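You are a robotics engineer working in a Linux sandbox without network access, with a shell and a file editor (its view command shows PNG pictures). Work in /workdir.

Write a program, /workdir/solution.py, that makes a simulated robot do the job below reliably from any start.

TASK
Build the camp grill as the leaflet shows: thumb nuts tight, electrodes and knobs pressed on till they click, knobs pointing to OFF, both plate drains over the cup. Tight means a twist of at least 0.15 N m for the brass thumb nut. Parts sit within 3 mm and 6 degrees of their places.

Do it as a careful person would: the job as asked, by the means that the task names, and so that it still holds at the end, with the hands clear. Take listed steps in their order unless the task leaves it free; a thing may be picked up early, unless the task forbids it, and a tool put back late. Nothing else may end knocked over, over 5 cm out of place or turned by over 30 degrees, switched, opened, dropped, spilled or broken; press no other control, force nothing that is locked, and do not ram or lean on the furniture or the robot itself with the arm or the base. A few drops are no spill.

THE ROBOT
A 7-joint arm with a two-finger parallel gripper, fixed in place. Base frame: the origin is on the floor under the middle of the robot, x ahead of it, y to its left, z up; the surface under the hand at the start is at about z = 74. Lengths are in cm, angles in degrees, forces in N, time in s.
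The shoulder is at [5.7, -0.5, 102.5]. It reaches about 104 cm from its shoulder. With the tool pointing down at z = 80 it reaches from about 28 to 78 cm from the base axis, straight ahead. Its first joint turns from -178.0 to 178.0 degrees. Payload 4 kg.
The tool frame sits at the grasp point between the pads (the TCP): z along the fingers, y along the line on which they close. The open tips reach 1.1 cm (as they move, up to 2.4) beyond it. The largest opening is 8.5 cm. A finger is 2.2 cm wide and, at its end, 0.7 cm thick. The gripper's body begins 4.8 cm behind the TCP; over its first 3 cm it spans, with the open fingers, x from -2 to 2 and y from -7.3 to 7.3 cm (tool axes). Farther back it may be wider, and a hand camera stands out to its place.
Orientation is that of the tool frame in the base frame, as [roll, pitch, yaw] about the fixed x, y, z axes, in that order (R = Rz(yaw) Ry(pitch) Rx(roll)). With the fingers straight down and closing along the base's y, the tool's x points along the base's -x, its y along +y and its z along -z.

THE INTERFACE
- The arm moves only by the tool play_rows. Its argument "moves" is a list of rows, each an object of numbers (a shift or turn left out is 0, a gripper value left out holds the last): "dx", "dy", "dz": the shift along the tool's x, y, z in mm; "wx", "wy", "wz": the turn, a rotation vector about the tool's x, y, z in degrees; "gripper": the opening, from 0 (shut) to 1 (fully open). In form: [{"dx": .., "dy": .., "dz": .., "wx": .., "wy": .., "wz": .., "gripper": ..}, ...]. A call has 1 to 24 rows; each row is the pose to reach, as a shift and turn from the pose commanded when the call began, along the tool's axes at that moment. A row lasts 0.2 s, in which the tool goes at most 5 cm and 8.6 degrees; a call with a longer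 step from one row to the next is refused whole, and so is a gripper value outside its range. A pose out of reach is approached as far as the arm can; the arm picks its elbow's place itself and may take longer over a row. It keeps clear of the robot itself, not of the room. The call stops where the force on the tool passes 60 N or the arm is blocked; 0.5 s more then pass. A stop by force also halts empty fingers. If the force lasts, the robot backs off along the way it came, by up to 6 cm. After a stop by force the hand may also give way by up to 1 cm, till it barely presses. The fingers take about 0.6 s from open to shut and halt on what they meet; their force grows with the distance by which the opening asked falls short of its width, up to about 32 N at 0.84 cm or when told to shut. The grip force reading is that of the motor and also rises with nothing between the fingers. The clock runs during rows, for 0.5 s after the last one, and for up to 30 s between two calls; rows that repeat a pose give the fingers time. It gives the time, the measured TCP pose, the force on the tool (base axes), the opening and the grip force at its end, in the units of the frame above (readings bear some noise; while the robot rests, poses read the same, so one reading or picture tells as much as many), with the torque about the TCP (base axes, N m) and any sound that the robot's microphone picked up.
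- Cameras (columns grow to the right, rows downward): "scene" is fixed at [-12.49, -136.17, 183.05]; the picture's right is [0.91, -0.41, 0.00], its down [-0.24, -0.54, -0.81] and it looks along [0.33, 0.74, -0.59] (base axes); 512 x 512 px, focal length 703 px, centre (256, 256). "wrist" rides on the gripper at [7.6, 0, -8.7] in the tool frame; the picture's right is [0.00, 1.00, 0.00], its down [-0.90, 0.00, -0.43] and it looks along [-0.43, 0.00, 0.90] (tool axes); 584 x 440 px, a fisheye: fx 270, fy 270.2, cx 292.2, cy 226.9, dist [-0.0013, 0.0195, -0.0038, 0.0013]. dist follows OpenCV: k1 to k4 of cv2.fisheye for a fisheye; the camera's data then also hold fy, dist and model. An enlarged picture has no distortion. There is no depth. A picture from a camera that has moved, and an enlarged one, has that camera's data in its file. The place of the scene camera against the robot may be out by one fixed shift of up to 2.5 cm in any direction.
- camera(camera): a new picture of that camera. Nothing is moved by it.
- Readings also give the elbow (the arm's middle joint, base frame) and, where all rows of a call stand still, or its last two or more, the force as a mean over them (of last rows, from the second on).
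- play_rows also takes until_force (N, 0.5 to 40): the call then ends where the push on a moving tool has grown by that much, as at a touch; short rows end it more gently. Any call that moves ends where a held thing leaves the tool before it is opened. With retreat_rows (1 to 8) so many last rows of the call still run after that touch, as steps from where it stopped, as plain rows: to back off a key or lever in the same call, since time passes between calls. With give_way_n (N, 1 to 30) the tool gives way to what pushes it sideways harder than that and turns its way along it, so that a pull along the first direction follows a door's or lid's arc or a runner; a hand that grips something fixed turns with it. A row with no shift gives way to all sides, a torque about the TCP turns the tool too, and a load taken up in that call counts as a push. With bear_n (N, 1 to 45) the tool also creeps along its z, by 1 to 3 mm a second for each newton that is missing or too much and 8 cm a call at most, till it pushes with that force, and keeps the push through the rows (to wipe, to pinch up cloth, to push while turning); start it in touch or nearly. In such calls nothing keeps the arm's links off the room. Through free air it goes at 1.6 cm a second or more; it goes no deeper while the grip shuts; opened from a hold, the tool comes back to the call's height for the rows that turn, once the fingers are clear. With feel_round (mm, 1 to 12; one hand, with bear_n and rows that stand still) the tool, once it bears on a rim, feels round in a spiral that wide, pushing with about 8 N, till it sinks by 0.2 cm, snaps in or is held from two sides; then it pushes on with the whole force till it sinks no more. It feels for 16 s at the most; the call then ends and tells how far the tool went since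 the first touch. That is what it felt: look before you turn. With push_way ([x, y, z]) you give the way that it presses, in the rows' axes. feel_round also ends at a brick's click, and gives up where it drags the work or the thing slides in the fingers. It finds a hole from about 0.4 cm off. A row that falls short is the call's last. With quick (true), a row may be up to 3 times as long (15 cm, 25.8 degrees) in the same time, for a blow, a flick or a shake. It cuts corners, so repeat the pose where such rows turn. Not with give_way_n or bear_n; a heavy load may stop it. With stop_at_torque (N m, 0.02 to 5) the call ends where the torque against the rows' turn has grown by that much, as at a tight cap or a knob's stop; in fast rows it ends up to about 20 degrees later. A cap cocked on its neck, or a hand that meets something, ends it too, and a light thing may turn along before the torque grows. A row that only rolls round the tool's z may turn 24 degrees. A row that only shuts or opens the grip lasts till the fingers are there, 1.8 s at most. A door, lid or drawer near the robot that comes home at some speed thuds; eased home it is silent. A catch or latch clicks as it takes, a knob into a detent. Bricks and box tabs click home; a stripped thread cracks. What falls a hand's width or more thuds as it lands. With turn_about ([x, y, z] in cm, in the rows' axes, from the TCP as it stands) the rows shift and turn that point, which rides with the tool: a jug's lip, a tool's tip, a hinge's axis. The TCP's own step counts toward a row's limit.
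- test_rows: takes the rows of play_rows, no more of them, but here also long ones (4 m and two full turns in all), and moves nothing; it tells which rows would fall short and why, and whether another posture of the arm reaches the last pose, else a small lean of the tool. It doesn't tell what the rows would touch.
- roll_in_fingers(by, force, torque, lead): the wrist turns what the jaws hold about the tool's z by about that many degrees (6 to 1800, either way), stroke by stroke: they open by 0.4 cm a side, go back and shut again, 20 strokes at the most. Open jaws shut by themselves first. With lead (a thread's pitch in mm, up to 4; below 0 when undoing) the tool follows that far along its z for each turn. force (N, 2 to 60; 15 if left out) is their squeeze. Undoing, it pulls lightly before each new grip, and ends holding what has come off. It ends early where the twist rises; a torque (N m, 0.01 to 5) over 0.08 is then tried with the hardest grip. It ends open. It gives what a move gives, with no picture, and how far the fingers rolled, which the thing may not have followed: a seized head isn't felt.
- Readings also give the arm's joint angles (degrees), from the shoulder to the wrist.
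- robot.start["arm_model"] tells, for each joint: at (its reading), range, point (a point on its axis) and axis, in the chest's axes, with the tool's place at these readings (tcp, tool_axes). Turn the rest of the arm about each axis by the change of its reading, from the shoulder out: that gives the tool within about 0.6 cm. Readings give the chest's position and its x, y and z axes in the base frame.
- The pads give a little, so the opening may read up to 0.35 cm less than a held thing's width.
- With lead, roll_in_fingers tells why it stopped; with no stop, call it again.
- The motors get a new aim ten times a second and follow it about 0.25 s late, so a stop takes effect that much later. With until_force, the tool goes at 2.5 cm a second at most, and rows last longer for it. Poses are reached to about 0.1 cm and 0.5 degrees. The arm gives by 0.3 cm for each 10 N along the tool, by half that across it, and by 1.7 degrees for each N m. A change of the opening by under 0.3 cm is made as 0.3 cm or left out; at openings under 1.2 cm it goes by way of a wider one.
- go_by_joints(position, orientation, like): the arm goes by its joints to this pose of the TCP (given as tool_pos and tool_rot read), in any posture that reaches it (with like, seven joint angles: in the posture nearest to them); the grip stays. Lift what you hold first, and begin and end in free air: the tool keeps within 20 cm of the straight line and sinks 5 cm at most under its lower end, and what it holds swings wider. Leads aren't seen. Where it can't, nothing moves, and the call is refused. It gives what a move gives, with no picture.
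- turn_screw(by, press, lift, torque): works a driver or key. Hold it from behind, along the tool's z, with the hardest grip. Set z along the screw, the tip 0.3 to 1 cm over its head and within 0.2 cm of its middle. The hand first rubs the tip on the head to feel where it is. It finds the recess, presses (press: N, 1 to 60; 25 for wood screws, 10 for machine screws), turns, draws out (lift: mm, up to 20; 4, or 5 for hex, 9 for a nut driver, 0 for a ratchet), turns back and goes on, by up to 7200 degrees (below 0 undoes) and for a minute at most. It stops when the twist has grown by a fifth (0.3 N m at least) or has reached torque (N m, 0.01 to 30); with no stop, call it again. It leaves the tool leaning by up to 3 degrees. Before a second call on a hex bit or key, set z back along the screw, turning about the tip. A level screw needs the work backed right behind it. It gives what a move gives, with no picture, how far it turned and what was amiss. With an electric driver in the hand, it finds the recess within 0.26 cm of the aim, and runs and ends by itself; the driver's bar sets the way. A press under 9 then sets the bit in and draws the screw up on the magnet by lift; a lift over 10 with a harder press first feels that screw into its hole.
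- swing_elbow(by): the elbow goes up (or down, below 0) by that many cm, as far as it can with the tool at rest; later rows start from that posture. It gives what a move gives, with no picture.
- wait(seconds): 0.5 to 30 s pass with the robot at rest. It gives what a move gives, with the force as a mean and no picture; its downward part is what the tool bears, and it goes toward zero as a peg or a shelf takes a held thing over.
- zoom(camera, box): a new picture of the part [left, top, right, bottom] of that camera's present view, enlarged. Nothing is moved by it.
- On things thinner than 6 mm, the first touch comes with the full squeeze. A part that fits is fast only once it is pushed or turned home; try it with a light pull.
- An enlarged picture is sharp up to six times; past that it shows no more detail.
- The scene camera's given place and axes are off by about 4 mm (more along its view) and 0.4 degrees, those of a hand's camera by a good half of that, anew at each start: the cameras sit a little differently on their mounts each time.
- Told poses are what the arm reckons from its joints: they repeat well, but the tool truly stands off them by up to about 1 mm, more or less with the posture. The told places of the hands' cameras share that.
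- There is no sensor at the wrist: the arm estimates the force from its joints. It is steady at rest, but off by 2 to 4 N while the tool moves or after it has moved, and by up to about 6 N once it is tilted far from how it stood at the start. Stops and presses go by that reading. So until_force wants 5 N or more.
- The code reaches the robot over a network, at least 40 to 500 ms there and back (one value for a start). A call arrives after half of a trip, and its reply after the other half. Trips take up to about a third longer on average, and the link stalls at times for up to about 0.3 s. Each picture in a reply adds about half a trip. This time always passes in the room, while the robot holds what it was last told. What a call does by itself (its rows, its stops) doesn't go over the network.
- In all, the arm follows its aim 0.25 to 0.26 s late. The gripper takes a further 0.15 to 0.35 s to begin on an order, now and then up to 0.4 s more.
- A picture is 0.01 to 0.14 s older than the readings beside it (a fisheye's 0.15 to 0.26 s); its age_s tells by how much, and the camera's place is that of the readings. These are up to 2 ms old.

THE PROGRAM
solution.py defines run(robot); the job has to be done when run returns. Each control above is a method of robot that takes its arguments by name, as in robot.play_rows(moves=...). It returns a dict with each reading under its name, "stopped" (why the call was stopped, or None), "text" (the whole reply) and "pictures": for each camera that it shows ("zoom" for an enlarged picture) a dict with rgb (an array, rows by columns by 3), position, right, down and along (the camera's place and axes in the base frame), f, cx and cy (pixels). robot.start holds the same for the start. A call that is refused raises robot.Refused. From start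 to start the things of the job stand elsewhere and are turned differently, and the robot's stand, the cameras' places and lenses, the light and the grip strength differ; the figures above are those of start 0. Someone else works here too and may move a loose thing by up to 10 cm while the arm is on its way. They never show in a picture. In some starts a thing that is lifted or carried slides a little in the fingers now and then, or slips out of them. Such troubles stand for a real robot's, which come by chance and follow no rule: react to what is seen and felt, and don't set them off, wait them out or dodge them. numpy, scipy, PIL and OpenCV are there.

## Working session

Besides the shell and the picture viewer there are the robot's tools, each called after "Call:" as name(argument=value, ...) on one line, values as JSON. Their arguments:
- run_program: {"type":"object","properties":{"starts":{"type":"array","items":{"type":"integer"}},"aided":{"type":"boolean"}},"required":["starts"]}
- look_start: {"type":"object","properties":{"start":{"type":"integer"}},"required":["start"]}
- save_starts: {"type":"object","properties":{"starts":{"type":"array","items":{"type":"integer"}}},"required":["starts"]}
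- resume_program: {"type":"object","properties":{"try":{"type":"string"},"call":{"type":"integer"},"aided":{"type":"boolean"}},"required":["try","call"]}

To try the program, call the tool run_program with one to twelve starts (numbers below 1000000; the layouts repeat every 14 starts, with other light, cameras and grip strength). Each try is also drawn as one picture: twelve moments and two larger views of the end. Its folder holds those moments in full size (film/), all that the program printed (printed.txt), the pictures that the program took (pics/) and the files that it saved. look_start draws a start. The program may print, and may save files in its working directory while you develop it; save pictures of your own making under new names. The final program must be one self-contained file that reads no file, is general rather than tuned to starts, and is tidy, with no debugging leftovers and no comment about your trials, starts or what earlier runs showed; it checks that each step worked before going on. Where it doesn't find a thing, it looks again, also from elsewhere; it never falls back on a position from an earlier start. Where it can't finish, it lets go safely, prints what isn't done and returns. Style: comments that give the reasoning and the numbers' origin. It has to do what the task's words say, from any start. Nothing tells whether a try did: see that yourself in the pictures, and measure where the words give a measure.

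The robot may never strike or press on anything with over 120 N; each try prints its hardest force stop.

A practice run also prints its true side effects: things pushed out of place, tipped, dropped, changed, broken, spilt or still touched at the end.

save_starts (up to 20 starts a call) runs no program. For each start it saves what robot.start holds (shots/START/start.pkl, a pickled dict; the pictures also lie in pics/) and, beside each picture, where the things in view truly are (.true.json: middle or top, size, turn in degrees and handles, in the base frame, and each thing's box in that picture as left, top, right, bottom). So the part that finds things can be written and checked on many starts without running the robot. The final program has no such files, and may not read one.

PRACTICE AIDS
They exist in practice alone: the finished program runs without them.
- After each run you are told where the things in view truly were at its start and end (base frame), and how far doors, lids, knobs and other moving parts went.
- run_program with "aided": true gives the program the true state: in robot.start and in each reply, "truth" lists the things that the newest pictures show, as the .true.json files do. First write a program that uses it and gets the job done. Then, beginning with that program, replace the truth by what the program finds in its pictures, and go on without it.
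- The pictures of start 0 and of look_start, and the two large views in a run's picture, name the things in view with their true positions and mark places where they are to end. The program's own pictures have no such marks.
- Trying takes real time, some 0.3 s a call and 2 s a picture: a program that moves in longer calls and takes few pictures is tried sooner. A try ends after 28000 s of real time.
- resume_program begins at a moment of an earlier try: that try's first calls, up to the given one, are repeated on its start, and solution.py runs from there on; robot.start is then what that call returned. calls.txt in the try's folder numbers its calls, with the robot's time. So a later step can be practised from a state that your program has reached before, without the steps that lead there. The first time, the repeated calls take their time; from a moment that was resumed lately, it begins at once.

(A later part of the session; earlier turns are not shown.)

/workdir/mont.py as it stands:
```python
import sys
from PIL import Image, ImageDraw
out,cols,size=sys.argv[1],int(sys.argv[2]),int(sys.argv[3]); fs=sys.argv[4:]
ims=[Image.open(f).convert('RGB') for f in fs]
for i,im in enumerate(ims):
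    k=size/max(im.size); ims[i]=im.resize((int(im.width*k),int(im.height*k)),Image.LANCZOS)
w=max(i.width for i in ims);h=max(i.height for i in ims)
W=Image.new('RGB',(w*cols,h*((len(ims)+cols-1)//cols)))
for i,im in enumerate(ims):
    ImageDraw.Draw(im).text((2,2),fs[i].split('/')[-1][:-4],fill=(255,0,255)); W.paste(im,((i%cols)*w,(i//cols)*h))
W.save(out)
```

```bash
cd /workdir && sed -n '/^\[109\]/,/^\[121\]/p' runs/040_start16/replies.txt | cut -c1-230; ls runs/040_start16/o00[34]*; python3 mont.py pics/m.jpg 3 584 runs/040_start16/o0041_1*.jpg runs/040_start16/o0041_2*.jpg runs/040_start16/o0116_1*.jpg; sed -n '/^\[6[6-9]\]/p;/^\[7[0-4]\]/p' runs/040_start14/replies.txt | cut -c1-200
```

```text
[109] play_rows 8 {} 251.80 (60.12 10.12 90.29) (-179.30 -2.90 93.10) F (0.70 -0.40 -1.70) T (-0.07 0.12 -0.26) w 0.32 J (-3 42 -22 75 13 66 74) ()
[110] play_rows 4 {'until_force': 8} 253.30 (60.17 10.04 91.76) (-179.30 -2.90 93.10) F (-0.10 0.40 -2.30) T (0.05 -0.07 -0.01) w 0.32 J (-3 41 -22 74 12 68 74) ()
[111] play_rows 4 {} 255.30 (60.20 10.03 93.27) (-179.30 -2.90 93.10) F (0.20 0.00 -2.60) T (0.08 -0.01 -0.16) w 0.32 J (-3 40 -23 72 12 70 74) ()
[112] play_rows 13 {} 258.60 (59.07 31.64 92.10) (-179.90 -1.50 57.30) F (-0.70 -1.00 -1.10) T (0.08 -0.19 -0.21) w 0.32 J (25 48 -12 58 8 74 22) ()
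[113] play_rows 14 {} 262.00 (50.51 51.03 87.52) (-179.70 -2.90 25.40) F (-0.80 -0.80 -0.80) T (0.23 -0.09 -0.30) w 0.32 J (48 58 -3 45 4 75 -25) ()
[114] play_rows 7 {'until_force': 6.0} 263.90 (50.55 51.06 86.26) (-179.70 -2.70 25.50) F (-0.60 -0.80 -0.60) T (0.24 -0.17 -0.08) w 0.32 J (48 58 -3 45 4 74 -25) (stopped in row 6: the force on the tool changed by as much as was 
[115] play_rows 8 {'until_force': 6.0} 265.40 (50.50 51.01 86.21) (-179.60 -2.20 25.50) F (-1.20 -0.40 0.30) T (0.02 -0.05 0.15) w 0.32 J (48 59 -3 45 3 74 -25) (stopped in row 5: the force on the tool changed by as much as was as
[117] play_rows 5 {} 267.90 (50.52 51.58 86.25) (-178.40 -3.20 25.20) F (-1.90 -0.90 1.70) T (0.26 -0.36 0.01) w 0.00 J (48 58 -4 46 3 72 -25) (stopped in row 5: the held thing left the tool; the commanded pose is now the measured
[118] play_rows 1 {} 269.30 (50.53 51.54 86.15) (-178.40 -3.20 25.20) F (-0.90 -1.00 0.30) T (0.20 -0.31 -0.05) w 2.21 J (48 58 -4 46 3 72 -25) ()
[119] play_rows 7 {} 271.90 (50.61 51.51 93.07) (-178.40 -3.30 25.20) F (-0.70 0.30 -0.30) T (-0.04 -0.16 -0.16) w 2.21 J (48 56 -3 38 3 82 -25) ()
[120] play_rows 7 {} 274.00 (52.81 39.48 95.23) (179.90 -8.30 40.20) F (0.40 0.20 0.20) T (-0.03 0.18 -0.10) w 8.51 J (36 40 -7 67 6 65 -3) ()
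[122] play_rows 6 {} 276.10 (46.06 46.48 95.23) (179.90 -8.30 49.10) F (-0.30 -1.00 -0.80) T (0.15 -0.06 -0.16) w 8.51 J (44 40 -10 67 7 65 -5) ()
[124] play_rows 6 {} 278.10 (38.22 52.12 95.25) (-180.00 -8.30 58.60) F (1.20 -1.00 -0.40) T (0.19 0.10 -0.07) w 8.51 J (52 40 -12 67 9 65 -5) ()
[126] play_rows 9 {} 290.50 (52.58 38.37 91.00) (-179.90 -8.50 39.80) F (1.10 1.40 -0.30) T (-0.09 0.23 -0.12) w 8.51 J (35 41 -7 74 6 57 -3) ()
[128] play_rows 5 {} 292.40 (47.33 43.90 91.00) (179.90 -8.40 46.90) F (0.20 -0.10 -0.50) T (0.16 -0.16 -0.18) w 8.51 J (42 41 -9 74 7 58 -5) ()
[130] play_rows 5 {} 294.20 (41.54 48.75 91.05) (179.90 -8.30 54.10) F (2.10 -1.60 -0.70) T (0.31 0.17 0.05) w 8.51 J (48 41 -11 74 8 58 -6) ()
[132] play_rows 7 {} 301.70 (52.65 38.34 91.08) (179.90 -8.40 39.60) F (-0.40 0.20 -2.20) T (0.05 -0.22 -0.27) w 8.51 J (35 41 -7 74 6 58 -4) ()
[134] play_rows 5 {} 303.50 (47.36 43.97 91.01) (-180.00 -8.40 47.00) F (0.10 -0.70 -0.60) T (0.15 -0.06 -0.18) w 8.51 J (42 41 -9 74 7 58 -5) ()
[136] play_rows 5 {} 305.40 (41.46 48.78 91.05) (180.00 -8.40 54.10) F (-0.20 -1.80 -0.50) T (0.33 -0.16 -0.16) w 8.51 J (48 41 -11 74 8 58 -6) ()
[138] play_rows 8 {} 315.60 (51.56 48.37 82.80) (180.00 -20.20 46.90) F (-1.30 0.70 0.80) T (-0.08 -0.25 -0.07) w 0.00 J (43 48 -7 80 10 32 -7) ()
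[139] play_rows 17 {'until_force': 6} 319.60 (51.59 48.49 78.58) (180.00 -20.10 46.90) F (-1.40 -0.50 1.90) T (-0.01 -0.08 -0.08) w 0.00 J (43 52 -6 81 10 28 -7) (stopped in row 17: the force on the tool changed by as much as was 
[140] play_rows 5 {'until_force': 6} 321.10 (51.59 48.48 78.57) (180.00 -20.10 46.90) F (-0.90 -0.20 1.80) T (-0.14 -0.12 -0.24) w 0.00 J (43 51 -6 81 10 28 -7) (stopped in row 4: the force on the tool changed by as much as was as
[141] play_rows 23 {'bear_n': 7, 'give_way_n': 9, 'push_way': [-0.3422278443407583, 4.830492353295384e-08, 0.9396169978016977]} 326.30 (63.59 48.40 76.94) (180.00 -20.10 46.90) F (-0.10 -0.30 0.00) T (-0.10 -0.03 -0.16) w 0.00 J (
[142] play_rows 6 {} 328.70 (63.63 48.43 81.05) (180.00 -20.20 46.90) F (-0.30 0.40 -0.60) T (0.15 -0.13 -0.30) w 0.00 J (35 60 -11 56 9 45 3) ()
[143] play_rows 10 {} 331.50 (57.43 34.68 96.24) (-179.90 -11.30 34.00) F (-0.70 0.50 0.30) T (-0.04 0.03 -0.22) w 8.48 J (29 38 -9 69 6 62 -4) ()
[145] play_rows 6 {} 333.50 (51.13 42.51 96.16) (-180.00 -11.20 43.40) F (1.50 -0.10 -1.00) T (0.01 0.23 -0.11) w 8.48 J (38 39 -11 69 8 62 -5) ()
[147] play_rows 6 {} 335.50 (43.81 49.19 96.16) (-179.90 -11.20 52.60) F (0.10 -0.80 -0.10) T (0.20 -0.19 -0.07) w 8.48 J (46 39 -13 68 10 62 -6) ()
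[149] play_rows 17 {} 350.40 (59.77 46.93 81.00) (159.90 -0.10 131.10) F (-1.00 0.20 1.40) T (-0.04 -0.19 -0.01) w 0.00 J (30 57 -24 67 31 41 71) ()
[150] play_rows 17 {'until_force': 6} 354.80 (59.86 47.08 76.70) (159.60 -0.10 131.10) F (-0.30 0.30 1.50) T (0.04 0.06 0.05) w 0.00 J (30 61 -22 68 32 36 69) (stopped in row 17: the force on the tool changed by as much as was ask
[151] play_rows 4 {'until_force': 6} 356.40 (59.81 47.06 76.69) (159.70 0.20 131.20) F (0.00 0.70 1.40) T (0.06 0.03 -0.10) w 0.00 J (31 60 -22 68 33 36 69) (stopped in row 4: the force on the tool changed by as much as was asked;
[152] play_rows 23 {'bear_n': 7, 'give_way_n': 9, 'push_way': [-9.147124996958228e-05, -0.34210636396481847, 0.9396612301078413]} 361.60 (65.90 57.34 76.65) (159.90 0.00 131.10) F (-1.00 -4.00 7.30) T (0.14 0.00 -0.03) w 0.00 J (4
[153] play_rows 6 {} 364.00 (65.77 57.43 80.10) (160.10 0.00 131.20) F (-1.40 0.60 -0.70) T (0.03 -0.29 -0.09) w 0.00 J (41 79 -26 17 28 66 82) ()
[154] play_rows 20 {} 368.70 (57.85 33.92 95.25) (179.90 -22.40 33.50) F (0.00 0.50 0.60) T (-0.11 -0.05 -0.27) w 8.48 J (27 32 -10 85 9 41 -6) ()
[156] play_rows 6 {} 370.70 (51.74 41.80 95.22) (179.90 -22.40 42.40) F (-0.80 0.80 0.40) T (0.04 -0.13 -0.22) w 8.48 J (35 33 -12 85 11 41 -8) ()
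[158] play_rows 6 {} 372.80 (44.45 48.61 95.22) (-180.00 -22.20 52.00) F (0.50 -0.40 -0.30) T (0.12 -0.01 -0.08) w 8.48 J (43 33 -14 85 12 41 -9) ()
[160] play_rows 13 {} 386.10 (57.33 55.16 95.17) (-148.80 -9.90 -26.90) F (-2.00 0.00 0.30) T (-0.03 -0.35 -0.31) w 0.00 J (50 44 6 67 -7 36 -66) ()
[161] play_rows 14 {} 389.50 (67.03 58.58 80.81) (-144.10 18.80 -70.00) F (-1.70 0.00 2.10) T (-0.16 0.02 -0.08) w 0.00 J (48 64 12 58 -25 20 -102) ()
[162] play_rows 17 {'until_force': 6} 393.90 (67.09 58.76 76.69) (-143.50 18.90 -69.90) F (-1.50 0.40 2.60) T (0.01 -0.20 -0.18) w 0.00 J (48 68 10 58 -26 16 -101) (stopped in row 17: the force on the tool changed by as much as wa
[163] play_rows 5 {'until_force': 6} 395.60 (67.00 58.72 76.70) (-143.50 19.00 -69.90) F (-1.20 0.40 3.10) T (-0.04 -0.16 -0.11) w 0.00 J (48 68 10 58 -26 15 -101) (stopped in row 5: the force on the tool changed by as much as was
[164] play_rows 23 {'bear_n': 7, 'give_way_n': 9, 'push_way': [0.321452420769985, 0.5565640339141597, 0.7660971330936535]} 400.80 (72.91 48.63 76.63) (-143.70 19.20 -69.70) F (-2.60 4.00 6.90) T (-0.21 -0.12 -0.26) w 0.00 J (32 66
[165] play_rows 6 {} 403.10 (73.00 48.31 80.14) (-144.10 19.00 -70.00) F (-1.30 0.60 -0.40) T (-0.03 -0.19 -0.03) w 0.00 J (33 62 0 63 -25 17 -88) ()
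[166] play_rows 11 {} 406.00 (67.97 41.49 95.14) (-145.70 -9.00 -37.90) F (-1.50 1.10 0.40) T (-0.01 -0.17 -0.30) w 8.51 J (32 42 0 73 -9 30 -61) ()
[167] play_rows 12 {} 409.00 (59.32 31.57 95.26) (179.80 -27.80 30.90) F (-0.40 0.10 0.50) T (0.02 -0.16 -0.16) w 8.51 J (22 30 -13 92 13 31 -11) ()
[169] play_rows 6 {} 411.00 (53.53 39.72 95.11) (179.80 -27.80 39.80) F (-0.10 -0.10 1.40) T (0.06 -0.01 0.03) w 8.51 J (31 31 -14 92 15 31 -12) ()
[171] play_rows 6 {} 413.00 (46.60 46.95 95.20) (179.80 -27.80 49.20) F (-1.00 -1.00 1.80) T (-0.02 -0.06 0.04) w 8.51 J (38 31 -18 91 19 32 -15) ()
[173] play_rows 12 {} 426.90 (71.21 46.59 81.12) (157.10 -33.90 73.20) F (-1.70 0.00 1.80) T (-0.25 -0.03 -0.22) w 0.00 J (30 59 -10 70 31 12 6) ()
[174] play_rows 17 {'until_force': 6} 431.30 (71.25 46.67 76.87) (157.20 -34.00 73.10) F (-0.50 1.50 2.00) T (-0.18 -0.09 -0.22) w 0.00 J (32 63 -7 70 30 8 4) (stopped in row 17: the force on the tool changed by as much as was ask
[175] play_rows 4 {'until_force': 6} 432.80 (71.29 46.69 76.85) (157.20 -33.90 73.10) F (-0.90 1.20 2.70) T (-0.08 -0.05 -0.30) w 0.00 J (32 63 -7 70 30 8 4) (stopped in row 4: the force on the tool changed by as much as was asked
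[176] play_rows 23 {'bear_n': 7, 'give_way_n': 9, 'push_way': [-0.5567297937932577, -0.3214809443008213, 0.7659647114289072]} 438.00 (81.72 52.61 76.80) (157.00 -34.10 73.20) F (-3.50 -2.00 6.50) T (-0.09 -0.17 0.00) w 0.00 J (31 
[177] play_rows 6 {} 440.40 (81.70 52.63 80.13) (157.30 -33.90 73.10) F (-1.80 -0.80 0.70) T (0.14 -0.23 -0.04) w 0.00 J (31 81 -24 20 27 40 25) ()
[178] play_rows 13 {} 443.80 (61.52 27.40 95.30) (179.80 -33.80 26.30) F (-0.20 1.30 0.30) T (-0.02 -0.05 -0.05) w 8.48 J (18 28 -11 99 16 20 -14) ()
[180] play_rows 6 {} 445.80 (56.50 36.00 95.34) (179.80 -33.70 35.40) F (0.30 -0.50 1.60) T (-0.01 0.00 -0.22) w 8.48 J (27 28 -12 98 18 21 -16) ()
[182] play_rows 6 {} 447.80 (50.08 43.62 95.30) (-180.00 -34.00 44.60) F (-1.40 0.20 1.00) T (0.04 -0.15 -0.25) w 8.48 J (34 29 -15 99 22 20 -19) ()
[184] play_rows 13 {} 460.90 (81.61 52.63 81.29) (157.10 -33.90 72.20) F (-1.00 1.00 2.00) T (-0.17 0.01 -0.30) w 0.00 J (31 80 -22 21 27 40 24) ()
[185] play_rows 17 {'until_force': 6} 465.10 (81.66 52.66 76.88) (156.90 -34.10 72.30) F (-2.40 0.60 3.20) T (0.01 -0.08 -0.05) w 0.00 J (31 83 -22 22 27 36 23) (stopped in row 17: the force on the tool changed by as much as was a
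[186] play_rows 4 {'until_force': 6} 466.50 (81.63 52.66 76.80) (157.10 -34.20 72.20) F (-3.70 -1.00 7.80) T (-0.09 -0.19 -0.07) w 0.00 J (31 83 -22 22 27 36 23) ()
[187] play_rows 23 {'bear_n': 7, 'give_way_n': 9, 'push_way': [-0.5566703992264193, -0.3213938048432695, 0.7660444431189778]} 471.70 (71.46 46.74 76.80) (156.80 -34.50 72.40) F (0.80 2.40 6.60) T (-0.08 -0.13 -0.23) w 0.00 J (33 6
[188] play_rows 6 {} 474.20 (71.22 46.61 80.22) (157.30 -33.90 72.00) F (-1.00 -0.30 -0.10) T (0.09 -0.17 -0.15) w 0.00 J (32 60 -8 70 29 11 6) ()
[189] play_rows 12 {} 477.30 (61.71 27.30 95.31) (179.90 -34.20 26.60) F (-1.50 1.30 0.30) T (-0.10 -0.02 -0.09) w 8.48 J (19 28 -9 99 13 19 -11) ()
[191] play_rows 6 {} 479.30 (56.53 35.92 95.29) (179.80 -34.10 35.70) F (-0.40 -0.10 0.80) T (-0.01 -0.14 -0.12) w 8.48 J (28 28 -10 99 15 20 -13) ()
[193] play_rows 6 {} 481.30 (50.15 43.57 95.27) (179.90 -34.10 44.70) F (-1.30 0.90 2.10) T (-0.16 -0.02 -0.03) w 8.48 J (37 28 -11 99 16 20 -14) ()
[195] play_rows 12 {} 495.00 (73.21 48.59 80.81) (-179.70 -40.00 35.90) F (-0.20 1.40 1.60) T (-0.23 0.07 -0.07) w 0.00 J (33 62 -7 62 15 16 -11) ()
[196] play_rows 17 {'until_force': 6} 499.00 (73.34 48.65 76.85) (-179.70 -40.00 35.90) F (-1.10 -0.10 2.40) T (-0.01 0.20 -0.06) w 0.00 J (33 66 -6 62 15 13 -11) (stopped in row 17: the force on the tool changed by as much as was
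[197] play_rows 5 {'until_force': 6} 500.70 (73.29 48.62 76.88) (-179.70 -40.50 35.80) F (-0.10 0.50 2.30) T (-0.23 0.08 -0.20) w 0.00 J (33 66 -5 63 15 11 -12) (stopped in row 5: the force on the tool changed by as much as was as
[198] play_rows 23 {'bear_n': 7, 'give_way_n': 9, 'push_way': [-0.6427876537905274, 0.0003168865674163922, 0.766044340568725]} 505.90 (67.54 58.93 76.84) (179.60 -40.40 36.10) F (-1.10 -2.50 7.40) T (0.03 -0.34 -0.07) w 0.00 J (48
[199] play_rows 6 {} 508.20 (67.28 59.03 80.21) (179.80 -39.90 36.10) F (-0.70 -0.30 0.00) T (0.10 -0.06 0.09) w 0.00 J (48 66 3 55 12 21 -21) ()
[200] play_rows 13 {} 511.60 (59.42 31.36 95.15) (-179.80 -28.20 30.40) F (-0.80 1.20 0.80) T (-0.11 -0.08 -0.24) w 8.48 J (26 30 -7 92 7 30 -5) ()
[202] play_rows 6 {} 513.80 (53.64 39.55 95.12) (-179.90 -28.20 39.60) F (-0.30 0.20 0.30) T (0.01 -0.02 -0.03) w 8.48 J (34 30 -8 92 9 30 -7) ()
[204] play_rows 6 {} 515.80 (46.72 46.76 95.17) (-179.80 -28.20 49.00) F (-0.90 -0.90 0.60) T (0.17 -0.14 0.05) w 8.48 J (42 30 -10 92 10 30 -8) ()
[206] play_rows 11 {} 529.50 (65.69 56.64 80.90) (-157.60 -33.90 7.00) F (-0.70 -0.10 1.20) T (-0.12 -0.10 0.00) w 0.00 J (43 61 0 64 0 15 -30) ()
[207] play_rows 17 {'until_force': 6} 533.60 (65.82 56.70 76.87) (-156.70 -34.10 6.50) F (0.50 0.70 2.10) T (0.04 -0.03 0.00) w 0.00 J (43 65 -1 65 0 10 -29) (stopped in row 17: the force on the tool changed by as much as was aske
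[208] play_rows 5 {'until_force': 6} 535.00 (65.75 56.70 76.85) (-157.40 -33.70 6.90) F (-0.40 0.10 3.40) T (0.05 -0.05 -0.02) w 0.00 J (43 65 0 64 0 11 -30) (stopped in row 4: the force on the tool changed by as much as was asked
[209] play_rows 23 {'bear_n': 7, 'give_way_n': 9, 'push_way': [-0.5567524503948525, 0.3210096553213608, 0.7661458804756367]} 540.20 (77.64 56.86 76.81) (-156.80 -34.10 6.40) F (-4.60 0.70 7.60) T (-0.08 -0.25 -0.09) w 0.00 J (36 8
[210] play_rows 6 {} 542.60 (77.71 56.64 80.02) (-157.20 -33.90 6.50) F (-1.70 -0.60 2.00) T (0.01 0.03 -0.21) w 0.00 J (36 78 -6 26 0 36 -21) ()
[211] play_rows 13 {} 546.00 (58.82 32.55 95.19) (179.80 -35.10 32.20) F (-1.00 0.60 0.80) T (-0.18 -0.16 -0.03) w 8.48 J (27 28 -6 100 10 17 -8) ()
[213] play_rows 6 {} 548.00 (52.91 40.58 95.13) (-179.70 -35.10 40.80) F (-1.10 1.40 1.60) T (-0.05 -0.06 -0.04) w 8.48 J (35 28 -8 100 11 17 -9) ()
[215] play_rows 6 {} 550.10 (45.73 47.61 95.15) (179.80 -35.00 50.50) F (-0.20 0.00 0.50) T (0.09 0.06 -0.03) w 8.48 J (44 28 -8 100 13 18 -11) ()
[217] play_rows 14 {} 563.40 (75.52 56.95 80.89) (-157.20 -33.70 1.80) F (-0.20 0.90 2.30) T (-0.10 0.18 -0.03) w 0.00 J (39 73 0 36 0 31 -30) ()
[218] play_rows 17 {'until_force': 6} 567.70 (75.57 56.98 76.89) (-156.80 -34.20 1.60) F (-0.90 1.20 3.30) T (-0.26 0.11 -0.10) w 0.00 J (39 76 0 37 0 27 -30) (stopped in row 17: the force on the tool changed by as much as was ask
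[219] play_rows 5 {'until_force': 6} 569.20 (75.57 56.95 76.87) (-157.00 -33.70 1.80) F (-0.70 1.10 3.50) T (-0.08 0.10 -0.21) w 0.00 J (39 76 0 36 0 28 -30) (stopped in row 5: the force on the tool changed by as much as was asked
[220] play_rows 23 {'bear_n': 7, 'give_way_n': 9, 'push_way': [-0.5565382737422926, 0.32146631711685725, 0.7661100161329789]} 574.40 (65.44 62.87 76.80) (-156.70 -34.20 1.50) F (0.00 -1.50 6.70) T (0.10 -0.30 -0.01) w 0.00 J (52 7
[221] play_rows 6 {} 576.90 (65.12 62.92 80.25) (-157.00 -33.70 1.80) F (-1.80 0.00 2.10) T (-0.02 -0.07 -0.09) w 0.00 J (52 67 9 51 -1 23 -42) ()
[222] play_rows 14 {} 580.40 (58.12 33.62 95.27) (179.80 -38.20 32.80) F (-1.60 0.80 1.90) T (-0.06 -0.20 -0.02) w 8.48 J (30 27 -4 104 9 12 -9) ()
[224] play_rows 6 {} 582.40 (52.11 41.55 95.22) (179.70 -38.10 42.10) F (-1.80 -0.60 0.50) T (0.14 -0.33 -0.08) w 8.48 J (39 27 -4 104 11 12 -10) ()
[226] play_rows 6 {} 584.40 (44.83 48.39 95.22) (-179.90 -38.40 51.40) F (0.50 0.80 1.50) T (-0.26 0.27 -0.06) w 8.48 J (47 27 -5 104 12 11 -10) ()
[228] play_rows 18 {} 599.00 (67.56 64.68 80.57) (140.30 -0.10 135.60) F (-0.50 0.30 0.90) T (-0.02 0.03 -0.21) w 0.00 J (40 74 -26 38 38 33 72) ()
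[229] swing_elbow 0 {'by': 30} 600.30 (67.56 64.67 80.61) (140.20 -0.20 135.60) F (-1.00 0.10 0.50) T (-0.17 -0.27 -0.11) w 0.00 J (41 74 -20 38 30 32 75) (out of reach, approached as far as the arm can: row 1)
< truncated lines 88-172 >
...lay_rows 14 {} 953.80 (62.43 32.14 89.24) (-179.60 -40.10 29.70) F (-1.00 0.10 1.20) T (0.14 0.01 0.08) w 8.51 J (29 36 -1 104 -32 1 32) ()
[343] play_rows 5 {} 955.60 (58.06 38.93 89.20) (179.80 -40.00 36.90) F (-0.50 0.20 1.00) T (0.09 -0.09 -0.08) w 8.51 J (37 36 1 104 -31 1 31) ()
[345] play_rows 5 {} 957.40 (52.90 45.04 89.17) (179.90 -40.00 44.10) F (-1.50 0.00 1.10) T (-0.13 -0.20 0.01) w 8.51 J (44 36 1 103 -30 1 31) ()
[347] play_rows 11 {} 968.90 (78.58 52.20 80.88) (179.80 -39.90 33.80) F (-1.00 -1.00 1.20) T (0.14 -0.02 0.24) w 0.00 J (43 73 25 38 -33 32 12) ()
[348] play_rows 17 {'until_force': 6} 973.10 (78.58 52.24 76.86) (179.80 -40.30 33.80) F (-0.50 0.70 2.20) T (0.03 -0.17 0.05) w 0.00 J (43 76 23 39 -33 28 13) (stopped in row 17: the force on the tool changed by as much as was as
[349] play_rows 5 {'until_force': 6} 974.80 (78.57 52.28 76.88) (179.90 -39.70 33.70) F (-1.10 0.50 2.50) T (0.01 -0.05 -0.03) w 0.00 J (43 76 24 38 -33 30 12) (stopped in row 5: the force on the tool changed by as much as was ask
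[350] play_rows 23 {'bear_n': 7, 'give_way_n': 9, 'push_way': [-0.6426897991651633, -0.000195984879417897, 0.7661264801838978]} 980.00 (72.91 62.46 76.86) (179.70 -40.40 33.70) F (0.00 -2.00 7.90) T (0.02 -0.27 -0.18) w 0.00 J (52
[351] play_rows 6 {} 982.40 (72.59 62.57 80.01) (179.90 -39.80 33.70) F (-2.50 0.50 1.60) T (-0.02 -0.30 -0.13) w 0.00 J (52 79 33 25 -28 40 -7) ()
[352] play_rows 14 {} 985.90 (60.94 28.73 95.13) (-179.60 -40.30 28.00) F (-0.50 1.40 0.60) T (-0.02 -0.04 -0.06) w 8.48 J (32 27 7 106 -31 8 31) ()
[354] play_rows 6 {} 988.00 (55.52 37.47 95.21) (179.90 -39.70 37.30) F (-1.10 0.80 1.50) T (-0.14 -0.13 -0.04) w 8.48 J (44 27 9 106 -29 9 27) ()
[356] play_rows 6 {} 990.00 (48.95 44.86 95.30) (179.90 -39.70 46.10) F (-1.20 1.00 1.50) T (-0.24 -0.32 -0.05) w 8.48 J (53 27 9 105 -27 10 25) ()
[358] play_rows 13 {} 1003.10 (73.14 61.06 80.69) (179.90 -40.10 39.90) F (-1.20 0.60 0.30) T (-0.01 -0.03 -0.03) w 0.00 J (48 76 23 32 -28 35 6) ()
[359] play_rows 17 {'until_force': 6} 1007.00 (73.13 61.08 76.85) (179.90 -40.40 39.90) F (-2.20 0.80 2.10) T (-0.03 -0.17 -0.11) w 0.00 J (48 78 22 32 -28 31 7) (stopped in row 17: the force on the tool changed by as much as was 
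[360] play_rows 6 {'until_force': 6} 1008.70 (73.13 61.13 76.85) (-179.80 -40.30 39.80) F (-2.40 1.40 2.40) T (-0.13 -0.25 -0.18) w 0.00 J (48 79 22 32 -28 32 7) (stopped in row 5: the force on the tool changed by as much as was a
[361] play_rows 23 {'bear_n': 7, 'give_way_n': 9, 'push_way': [-0.6429099874593296, -0.00012248663647633487, 0.7659417295212927]} 1013.90 (63.08 66.94 76.85) (179.80 -40.40 40.20) F (1.80 0.50 6.90) T (-0.23 -0.30 -0.19) w 0.00 J 
[362] play_rows 6 {} 1016.30 (62.72 67.06 80.28) (-180.00 -39.90 40.20) F (-1.40 1.50 1.20) T (-0.30 -0.01 -0.05) w 0.00 J (61 71 26 44 -25 29 -2) ()
[363] play_rows 14 {} 1019.80 (57.42 34.51 94.91) (-179.70 -39.30 33.70) F (-1.20 0.40 0.60) T (0.10 -0.37 -0.15) w 8.51 J (39 27 8 106 -26 9 25) ()
[365] play_rows 6 {} 1021.80 (51.22 42.44 95.02) (-179.90 -39.40 43.10) F (-0.10 0.10 0.50) T (0.12 -0.12 0.08) w 8.51 J (49 27 8 105 -24 9 23) ()
[367] play_rows 6 {} 1023.90 (43.79 49.13 95.03) (-180.00 -39.30 52.50) F (0.00 -0.40 0.20) T (-0.02 0.02 0.07) w 8.51 J (57 27 7 105 -22 9 21) ()
[369] play_rows 18 {} 1038.10 (69.09 64.68 80.68) (139.70 -0.10 136.60) F (-2.10 1.50 1.00) T (-0.03 -0.07 -0.28) w 0.00 J (44 74 -6 34 8 32 88) ()
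[370] play_rows 17 {'until_force': 6} 1042.40 (69.10 64.66 76.45) (139.60 0.00 136.60) F (-2.40 0.40 2.40) T (-0.07 -0.28 -0.17) w 0.00 J (44 78 -6 34 8 28 88) (stopped in row 17: the force on the tool changed by as much as was as
[371] play_rows 5 {'until_force': 6} 1044.10 (69.11 64.67 76.45) (139.70 0.30 136.50) F (-1.60 0.90 2.30) T (-0.06 -0.16 -0.29) w 0.00 J (44 78 -6 34 8 28 88) (stopped in row 5: the force on the tool changed by as much as was aske
[372] play_rows 23 {'bear_n': 7, 'give_way_n': 9, 'push_way': [-0.00011660010418041447, -0.6430553230055382, 0.7658197163553954]} 1049.30 (69.06 52.97 76.38) (139.40 -0.10 136.60) F (-0.90 4.50 6.70) T (0.08 -0.10 -0.29) w 0.00 J 
[373] play_rows 6 {} 1051.70 (69.07 52.63 79.78) (140.20 0.00 136.50) F (-1.50 0.20 -0.60) T (0.10 -0.37 -0.18) w 0.00 J (32 63 -12 64 11 14 93) ()
[374] play_rows 20 {} 1056.40 (56.99 35.21 95.03) (-180.00 -32.60 34.90) F (-1.00 1.00 0.40) T (0.07 -0.11 -0.11) w 8.51 J (44 28 14 98 -19 22 17) ()
[376] play_rows 6 {} 1058.40 (50.71 42.98 95.07) (179.90 -32.50 44.00) F (-0.30 -0.50 1.70) T (0.00 -0.03 -0.03) w 8.51 J (52 28 12 98 -17 22 15) ()
[378] play_rows 6 {} 1060.50 (43.22 49.62 95.06) (179.80 -32.40 53.50) F (0.60 -0.10 1.30) T (0.06 -0.13 -0.07) w 8.51 J (60 28 10 98 -14 22 13) ()
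[380] play_rows 12 {} 1073.80 (67.00 52.87 81.13) (157.20 -33.90 78.20) F (-1.00 0.50 1.30) T (-0.10 -0.07 0.02) w 0.00 J (42 59 2 69 -8 12 37) ()
[381] play_rows 17 {'until_force': 6} 1078.10 (67.04 52.97 76.87) (157.10 -33.90 78.20) F (-0.30 0.80 2.30) T (-0.04 -0.16 -0.09) w 0.00 J (41 63 1 69 -8 8 37) (stopped in row 17: the force on the tool changed by as much as was as
[382] play_rows 4 {'until_force': 6} 1079.60 (66.99 52.98 76.86) (157.20 -33.90 78.20) F (-1.30 0.60 2.60) T (-0.02 -0.16 -0.17) w 0.00 J (41 63 1 69 -8 8 37) (stopped in row 4: the force on the tool changed by as much as was aske
[383] play_rows 23 {'bear_n': 7, 'give_way_n': 9, 'push_way': [-0.5567258724964067, -0.321406648962512, 0.7659987394870853]} 1084.80 (73.08 63.32 76.80) (156.90 -34.10 78.30) F (-2.80 -2.00 9.10) T (0.07 -0.02 -0.06) w 0.00 J (45 
[384] play_rows 6 {} 1087.20 (72.96 63.32 80.06) (157.20 -33.90 78.20) F (-1.10 0.00 1.30) T (-0.05 -0.24 -0.11) w 0.00 J (45 80 9 22 -8 39 28) ()
[385] play_rows 14 {} 1090.80 (58.09 33.70 95.41) (180.00 -34.50 33.00) F (-0.70 0.80 0.90) T (-0.08 -0.12 -0.18) w 8.51 J (41 28 11 100 -17 19 16) ()
[387] play_rows 6 {} 1092.80 (51.91 41.64 95.30) (179.80 -34.40 42.60) F (-0.10 -0.10 1.40) T (-0.05 -0.04 -0.08) w 8.51 J (49 28 10 100 -15 19 14) ()
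[389] play_rows 6 {} 1094.80 (44.63 48.54 95.26) (179.80 -34.40 51.60) F (0.40 0.20 0.80) T (0.08 -0.05 0.07) w 8.51 J (57 28 8 100 -13 19 11) ()
[391] play_rows 14 {} 1108.20 (71.28 63.29 80.83) (143.90 -19.00 109.60) F (-0.20 1.10 1.70) T (-0.18 0.01 -0.06) w 0.00 J (43 76 -3 30 5 34 57) ()
[392] play_rows 17 {'until_force': 6} 1112.40 (71.31 63.36 76.70) (143.90 -18.90 109.60) F (-1.10 1.70 3.70) T (-0.14 -0.04 -0.24) w 0.00 J (43 79 -3 30 5 31 57) (stopped in row 17: the force on the tool changed by as much as was 
[393] play_rows 5 {'until_force': 6} 1114.10 (71.29 63.34 76.69) (143.50 -18.90 109.80) F (-1.60 1.00 4.10) T (-0.15 -0.02 -0.07) w 0.00 J (44 79 -3 31 6 30 57) (stopped in row 5: the force on the tool changed by as much as was as
[394] play_rows 23 {'bear_n': 7, 'give_way_n': 9, 'push_way': [-0.32167186240793144, -0.5566989862292535, 0.7659069471328318]} 1119.30 (77.06 53.18 76.45) (143.80 -19.20 109.90) F (-4.00 3.70 7.70) T (-0.17 -0.14 -0.14) w 0.00 J (
[395] play_rows 6 {} 1121.50 (77.23 52.87 79.99) (144.10 -18.90 109.60) F (-0.80 0.20 2.00) T (-0.02 -0.04 -0.03) w 0.00 J (31 72 -12 40 6 28 69) ()
[396] play_rows 16 {} 1125.50 (59.29 31.61 94.98) (179.60 -39.80 30.90) F (-0.40 0.60 0.10) T (0.10 -0.05 -0.04) w 8.51 J (34 27 5 106 -15 8 14) ()
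[398] play_rows 6 {} 1127.70 (53.55 39.83 95.03) (180.00 -40.00 39.60) F (-0.70 0.40 0.00) T (-0.01 -0.22 0.14) w 8.51 J (43 27 4 106 -14 8 13) ()
[400] play_rows 6 {} 1129.70 (46.58 46.92 95.02) (-179.90 -40.00 49.00) F (-1.00 0.80 -0.30) T (0.04 -0.19 -0.11) w 8.51 J (52 27 4 106 -12 8 12) ()
[402] play_rows 13 {} 1140.60 (69.38 67.23 80.75) (157.10 -33.80 80.30) F (-1.80 1.50 0.90) T (-0.17 -0.19 -0.24) w 0.00 J (49 80 8 19 -5 41 26) ()
[403] play_rows 17 {'until_force': 6} 1144.70 (69.41 67.25 76.87) (156.80 -34.20 80.50) F (-0.50 0.40 3.40) T (-0.03 -0.07 0.01) w 0.00 J (49 83 7 20 -4 36 26) (stopped in row 17: the force on the tool changed by as much as was as
[404] play_rows 6 {'until_force': 6} 1146.40 (69.41 67.19 76.86) (157.10 -34.30 80.40) F (-0.80 0.20 3.70) T (0.00 0.02 -0.08) w 0.00 J (48 83 7 21 -5 36 26) (stopped in row 6: the force on the tool changed by as much as was asked
[405] play_rows 23 {'bear_n': 7, 'give_way_n': 9, 'push_way': [-0.5566399479694002, -0.32155291293235855, 0.7659997992880537]} 1151.60 (63.53 57.00 76.80) (156.90 -34.20 80.50) F (0.50 3.20 6.30) T (0.07 0.03 -0.15) w 0.00 J (46 6
[406] play_rows 6 {} 1153.80 (63.44 56.75 80.85) (157.30 -33.70 80.20) F (-1.40 1.50 0.00) T (-0.21 -0.02 -0.28) w 0.00 J (46 59 3 69 -3 12 30) ()
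[407] play_rows 12 {} 1156.90 (58.18 33.63 95.02) (-179.90 -34.70 33.30) F (-0.70 1.60 -0.20) T (-0.20 -0.14 -0.05) w 8.51 J (37 28 7 100 -13 18 12) ()
[409] play_rows 6 {} 1158.90 (51.99 41.60 94.98) (179.80 -34.90 42.50) F (-0.30 -0.30 0.90) T (0.16 -0.08 0.04) w 8.51 J (46 28 6 100 -10 17 10) ()
[411] play_rows 6 {} 1160.90 (44.66 48.46 94.98) (179.80 -34.90 51.80) F (1.20 0.80 0.90) T (-0.04 0.11 0.09) w 8.51 J (56 28 7 101 -11 17 10) ()
[413] play_rows 17 {} 1173.00 (67.47 53.85 80.58) (139.90 -0.20 131.40) F (0.30 1.00 0.70) T (-0.02 0.12 0.03) w 0.00 J (37 61 -9 66 23 14 72) ()
[414] play_rows 17 {'until_force': 6} 1177.20 (67.44 53.90 76.43) (139.60 -0.20 131.40) F (-0.30 -0.30 2.10) T (0.12 -0.01 0.13) w 0.00 J (38 65 -6 66 24 9 71) (stopped in row 17: the force on the tool changed by as much as was as
[415] play_rows 4 {'until_force': 6} 1178.80 (67.45 53.91 76.42) (139.70 0.00 131.30) F (-0.80 -0.70 1.70) T (0.20 -0.05 0.13) w 0.00 J (38 65 -6 66 24 9 70) (stopped in row 4: the force on the tool changed by as much as was asked
[416] play_rows 23 {'bear_n': 7, 'give_way_n': 9, 'push_way': [-0.0002028304214373912, -0.6428651584377096, 0.7659793384463307]} 1184.00 (79.47 54.05 76.38) (139.80 -0.30 131.40) F (-3.00 0.20 6.80) T (0.03 -0.06 -0.18) w 0.00 J (
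[417] play_rows 6 {} 1186.20 (79.42 53.91 79.64) (140.20 -0.20 131.30) F (0.60 0.30 -0.20) T (0.02 -0.02 0.17) w 0.00 J (30 79 -23 27 23 36 91) ()
[418] play_rows 20 {} 1190.90 (59.93 30.52 95.05) (179.80 -34.20 29.80) F (-0.60 1.00 0.60) T (0.00 -0.07 0.01) w 8.51 J (31 28 3 100 -5 18 5) ()
[420] play_rows 6 {} 1192.90 (54.36 38.76 95.09) (179.80 -34.30 38.90) F (-0.70 1.30 -0.50) T (0.09 -0.29 -0.13) w 8.51 J (40 28 2 100 -3 18 3) ()
[422] play_rows 6 {} 1194.90 (47.53 46.08 95.08) (179.70 -34.30 48.40) F (0.20 1.20 1.20) T (0.06 0.04 0.06) w 8.51 J (48 28 1 100 -1 18 2) ()
[424] play_rows 20 {} 1207.00 (75.35 55.83 80.57) (-139.90 0.10 -53.50) F (-1.70 0.60 1.40) T (0.05 -0.18 -0.11) w 0.00 J (46 72 24 41 -32 30 -78) ()
[425] play_rows 17 {'until_force': 6} 1211.20 (75.34 55.90 76.43) (-139.50 0.00 -53.50) F (-1.40 0.80 3.00) T (-0.01 0.04 0.04) w 0.00 J (46 75 22 41 -33 26 -77) (stopped in row 17: the force on the tool changed by as much as was 
[426] play_rows 5 {'until_force': 6} 1213.00 (75.39 55.95 76.44) (-139.40 0.20 -53.50) F (-1.40 0.70 2.90) T (0.04 -0.13 -0.03) w 0.00 J (46 76 22 41 -33 26 -77) (stopped in row 5: the force on the tool changed by as much as was a
[427] play_rows 23 {'bear_n': 7, 'give_way_n': 9, 'push_way': [0.00012420269874037992, 0.6428829256744828, 0.7659644433326569]} 1218.20 (69.48 66.25 76.38) (-139.50 -0.20 -53.60) F (0.00 -1.70 8.30) T (0.10 -0.06 -0.02) w 0.00 J (
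[428] play_rows 6 {} 1220.40 (69.40 66.23 79.62) (-140.00 -0.20 -53.50) F (-2.20 0.60 0.20) T (0.08 -0.21 -0.16) w 0.00 J (54 81 34 23 -29 41 -98) ()
[429] play_rows 18 {} 1224.70 (59.39 31.70 95.12) (-180.00 -39.80 31.30) F (-1.90 1.30 1.10) T (0.09 -0.19 -0.29) w 8.51 J (29 27 -2 105 2 8 -1) ()
[431] play_rows 6 {} 1226.70 (53.54 39.84 95.16) (-179.90 -39.90 39.90) F (0.00 0.90 1.10) T (0.01 0.08 -0.08) w 8.51 J (39 27 -1 106 3 8 -3) ()
[433] play_rows 6 {} 1228.70 (46.58 46.93 95.20) (179.90 -39.90 49.30) F (-0.40 1.30 0.90) T (0.02 -0.13 -0.02) w 8.51 J (48 27 -2 106 4 8 -4) ()
[435] play_rows 19 {} 1240.30 (73.55 62.13 80.42) (-139.90 0.00 -46.30) F (-0.30 0.70 1.20) T (-0.05 0.01 -0.04) w 0.00 J (46 78 22 25 -29 38 -79) ()
[436] play_rows 17 {'until_force': 6} 1244.50 (73.60 62.23 76.38) (-139.50 0.00 -46.30) F (-0.90 0.00 2.30) T (-0.04 -0.01 -0.05) w 0.00 J (46 82 21 26 -29 34 -78) (stopped in row 17: the force on the tool changed by as much as wa
[437] play_rows 6 {'until_force': 6} 1246.00 (73.55 62.21 76.34) (-140.00 0.20 -46.30) F (-0.50 0.20 2.50) T (-0.09 0.04 0.00) w 0.00 J (46 82 21 24 -29 36 -79) (stopped in row 5: the force on the tool changed by as much as was as
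[438] play_rows 23 {'bear_n': 7, 'give_way_n': 9, 'push_way': [2.2011291034792008e-07, 0.6428907022298864, 0.7659579263812829]} 1251.20 (63.38 56.30 76.11) (-138.60 0.10 -46.70) F (3.10 2.90 5.90) T (0.08 -0.12 -0.02) w 0.00 J (47
[439] play_rows 6 {} 1253.50 (63.23 56.22 79.55) (-139.40 0.20 -46.50) F (-1.30 0.10 0.20) T (0.15 -0.10 -0.04) w 0.00 J (49 60 8 72 -31 10 -65) ()
[440] play_rows 1 {} 1254.70 (63.23 56.22 79.55) (-139.40 0.20 -46.50) F (-1.40 0.00 0.30) T (0.15 -0.10 -0.04) w 2.21 J (49 60 8 72 -31 10 -65) ()
[441] play_rows 7 {} 1257.10 (63.22 56.18 86.55) (-139.30 0.20 -46.50) F (-1.50 1.10 1.60) T (-0.03 -0.20 -0.14) w 2.21 J (52 54 14 70 -30 18 -68) ()
[442] play_rows 10 {} 1260.20 (63.11 56.14 98.52) (-139.40 0.20 -46.50) F (-0.20 1.80 0.50) T (-0.16 -0.06 -0.24) w 2.21 J (55 46 22 63 -27 33 -74) ()
runs/040_start16/o0032_1_backguard.jpg
runs/040_start16/o0032_2_backguard.jpg
runs/040_start16/o0041_1_backguard.jpg
runs/040_start16/o0041_2_backguard.jpg
runs/040_start16/o0041_3_box.jpg
runs/040_start16/o0041_4_box.jpg
runs/040_start16/o0041_5_box.jpg
runs/040_start16/o0046_1_backguard.jpg
runs/040_start16/o0046_2_backguard.jpg
runs/040_start16/o0046_3_box.jpg
runs/040_start16/o0046_4_box.jpg
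runs/040_start16/o0046_5_box.jpg
[66] play_rows 15 {'until_force': 5} 166.00 (45.54 21.08 86.43) (-179.90 -0.40 0.10) F (0.00 -0.60 -1.20) T (0.12 -0.07 0.03) w 0.29 J (34 31 9 102 -6 47 -22) (stopped in row 15: the force on the tool
[67] play_rows 3 {'until_force': 5} 167.40 (45.53 21.08 86.43) (-179.90 -0.40 0.10) F (-0.20 -0.50 -1.10) T (0.10 -0.10 0.03) w 0.29 J (34 31 9 102 -6 47 -22) (stopped in row 3: the force on the tool 
[68] play_rows 3 {} 168.70 (45.52 20.93 86.43) (-179.80 -0.50 0.00) F (0.20 0.20 -1.20) T (0.13 -0.12 -0.02) w 0.29 J (34 30 9 102 -6 47 -22) ()
[69] play_rows 1 {} 169.90 (45.55 20.88 86.41) (-179.80 -0.50 0.00) F (0.20 -0.30 -1.40) T (0.16 -0.11 0.02) w 2.20 J (34 30 9 102 -6 47 -22) ()
[70] play_rows 6 {} 172.50 (45.55 20.84 90.42) (-179.80 -0.60 0.00) F (0.50 -0.60 -1.40) T (0.13 -0.01 0.16) w 2.20 J (34 27 9 100 -5 53 -23) ()
[71] play_rows 2 {} 174.10 (45.55 20.84 90.40) (-179.80 -0.50 0.00) F (0.50 -0.70 -1.60) T (0.14 -0.01 0.18) w 8.48 J (34 27 9 100 -5 53 -23) ()
[73] play_rows 5 {} 176.20 (45.55 13.82 90.39) (-179.80 -0.50 0.00) F (-0.50 0.30 0.90) T (0.00 0.01 0.11) w 8.48 J (26 24 10 105 -5 51 -14) ()
```

View /workdir/pics/m.jpg

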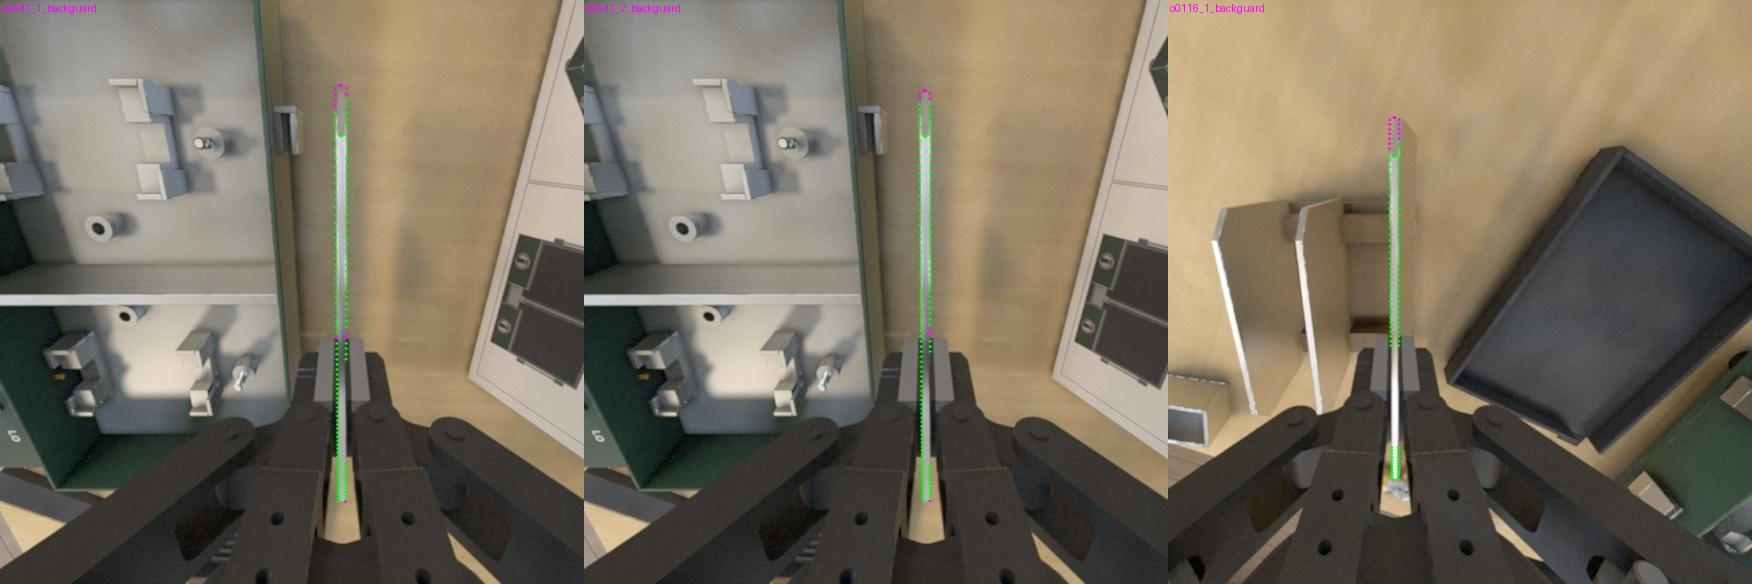

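```bash
cd /workdir && ls runs/040_start16/pics | head -5; ls runs/040_start16/pics | grep -c true; ls runs/040_start16/film; sed -n '114,119p' runs/040_start16/calls.txt | cut -c1-150; ls runs/040_start16/pics | grep png | sed -n '14,36p' | tr '\n' ' '
```

```text
000_scene.json
000_scene.png
000_wrist.json
000_wrist.png
004_wrist.json
0
00_0s.png
01_49s.png
02_96s.png
03_140s.png
04_198s.png
05_278s.png
06_355s.png
07_529s.png
08_753s.png
09_1003s.png
10_1112s.png
11_1260s.png
114 263.9 s play_rows
115 265.4 s play_rows
116 265.5 s zoom
117 267.9 s play_rows
118 269.3 s play_rows
119 271.9 s play_rows
032_zoom.png 034_zoom.png 038_zoom.png 041_zoom.png 052_zoom.png 059_zoom.png 065_zoom.png 072_zoom.png 078_zoom.png 084_zoom.png 090_zoom.png 096_zoom.png 102_zoom.png 108_zoom.png 114_zoom.png 120_zoom.png 125_zoom.png 131_zoom.png 143_zoom.png 148_zoom.png 150_zoom.png 153_zoom.png 155_zoom.png 
```

```bash
cd /workdir && python3 - <<'E'
import cv2,numpy as np
R='runs/040_start16/pics/'
ims=[cv2.imread(R+f) for f in ('052_zoom.png','059_zoom.png','131_zoom.png','143_zoom.png')]
ims=[cv2.resize(i,None,fx=800/i.shape[0],fy=800/i.shape[0],interpolation=cv2.INTER_CUBIC) for i in ims]
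ims=[(255*(i[:,i.shape[1]//2-220:i.shape[1]//2+200]/255.)**.7).astype(np.uint8) for i in ims]
cv2.imwrite('pics/m.jpg',np.concatenate(ims,1))
E
sed -n '/^\[3[4-9]\]/p;/^\[4[0-8]\]/p' runs/040_start16/replies.txt | cut -c1-170
```

```text
[34] play_rows 16 {'until_force': 6.0} 95.60 (50.69 51.05 83.06) (-179.90 -0.20 25.40) F (-0.20 0.20 0.00) T (-0.14 -0.02 -0.28) w 2.21 J (48 63 -3 42 3 75 -24) ()
[35] play_rows 1 {} 96.80 (50.60 51.01 82.98) (180.00 -0.10 25.50) F (-0.70 0.20 -1.00) T (-0.18 -0.28 -0.28) w 0.29 J (48 63 -3 42 3 75 -24) ()
[36] play_rows 4 {'until_force': 8} 98.40 (50.64 51.04 84.59) (180.00 -0.20 25.50) F (-0.50 0.10 -1.70) T (0.01 -0.38 -0.26) w 0.29 J (48 62 -3 41 3 77 -24) ()
[37] play_rows 4 {} 100.40 (50.63 51.03 86.12) (180.00 -0.10 25.50) F (-0.40 0.10 -3.40) T (-0.11 -0.22 -0.23) w 0.29 J (48 61 -3 39 3 80 -24) ()
[38] play_rows 12 {} 103.50 (59.12 31.93 91.57) (-179.80 -0.10 57.00) F (-0.80 0.20 -2.50) T (-0.13 -0.08 -0.11) w 0.29 J (26 49 -10 56 8 76 22) ()
[39] play_rows 13 {} 106.70 (60.22 10.10 91.59) (-179.70 0.20 93.50) F (-0.40 0.30 -1.50) T (-0.09 0.07 -0.16) w 0.29 J (0 41 -20 74 14 68 73) ()
[40] play_rows 7 {'until_force': 8} 108.80 (62.69 10.27 89.87) (179.80 0.00 93.50) F (-0.40 -0.20 -1.80) T (-0.16 -0.28 -0.16) w 0.29 J (0 45 -19 70 15 68 73) ()
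[42] play_rows 6 {} 111.50 (60.15 9.89 90.20) (179.30 -2.30 93.70) F (0.70 0.10 -0.80) T (0.03 -0.24 -0.13) w 0.32 J (-3 41 -21 77 13 63 74) ()
[43] play_rows 15 {'until_force': 5} 115.00 (60.14 9.87 86.39) (179.50 -2.40 93.50) F (2.20 1.00 -1.30) T (-0.10 -0.27 0.00) w 0.32 J (-2 44 -20 80 14 58 74) ()
[44] play_rows 8 {} 117.20 (60.17 9.94 90.15) (179.80 -2.50 93.30) F (0.80 -1.20 -1.80) T (0.06 0.03 -0.16) w 0.32 J (-3 41 -21 77 13 64 74) ()
[45] play_rows 6 {'until_force': 8} 119.00 (62.61 10.10 90.38) (179.80 -2.50 93.30) F (0.00 -0.90 -2.20) T (0.11 -0.14 -0.36) w 0.32 J (-2 44 -21 70 13 67 75) ()
[47] play_rows 6 {} 121.70 (60.20 9.83 90.11) (179.70 -2.50 93.20) F (0.50 -1.10 -1.60) T (0.09 0.14 -0.13) w 0.32 J (-3 41 -21 77 13 64 74) ()
[48] play_rows 15 {'until_force': 5} 125.30 (60.18 9.83 86.47) (179.70 -2.20 93.50) F (3.30 -0.60 0.70) T (0.14 -0.12 -0.03) w 0.32 J (-2 44 -20 79 14 59 74) ()
```

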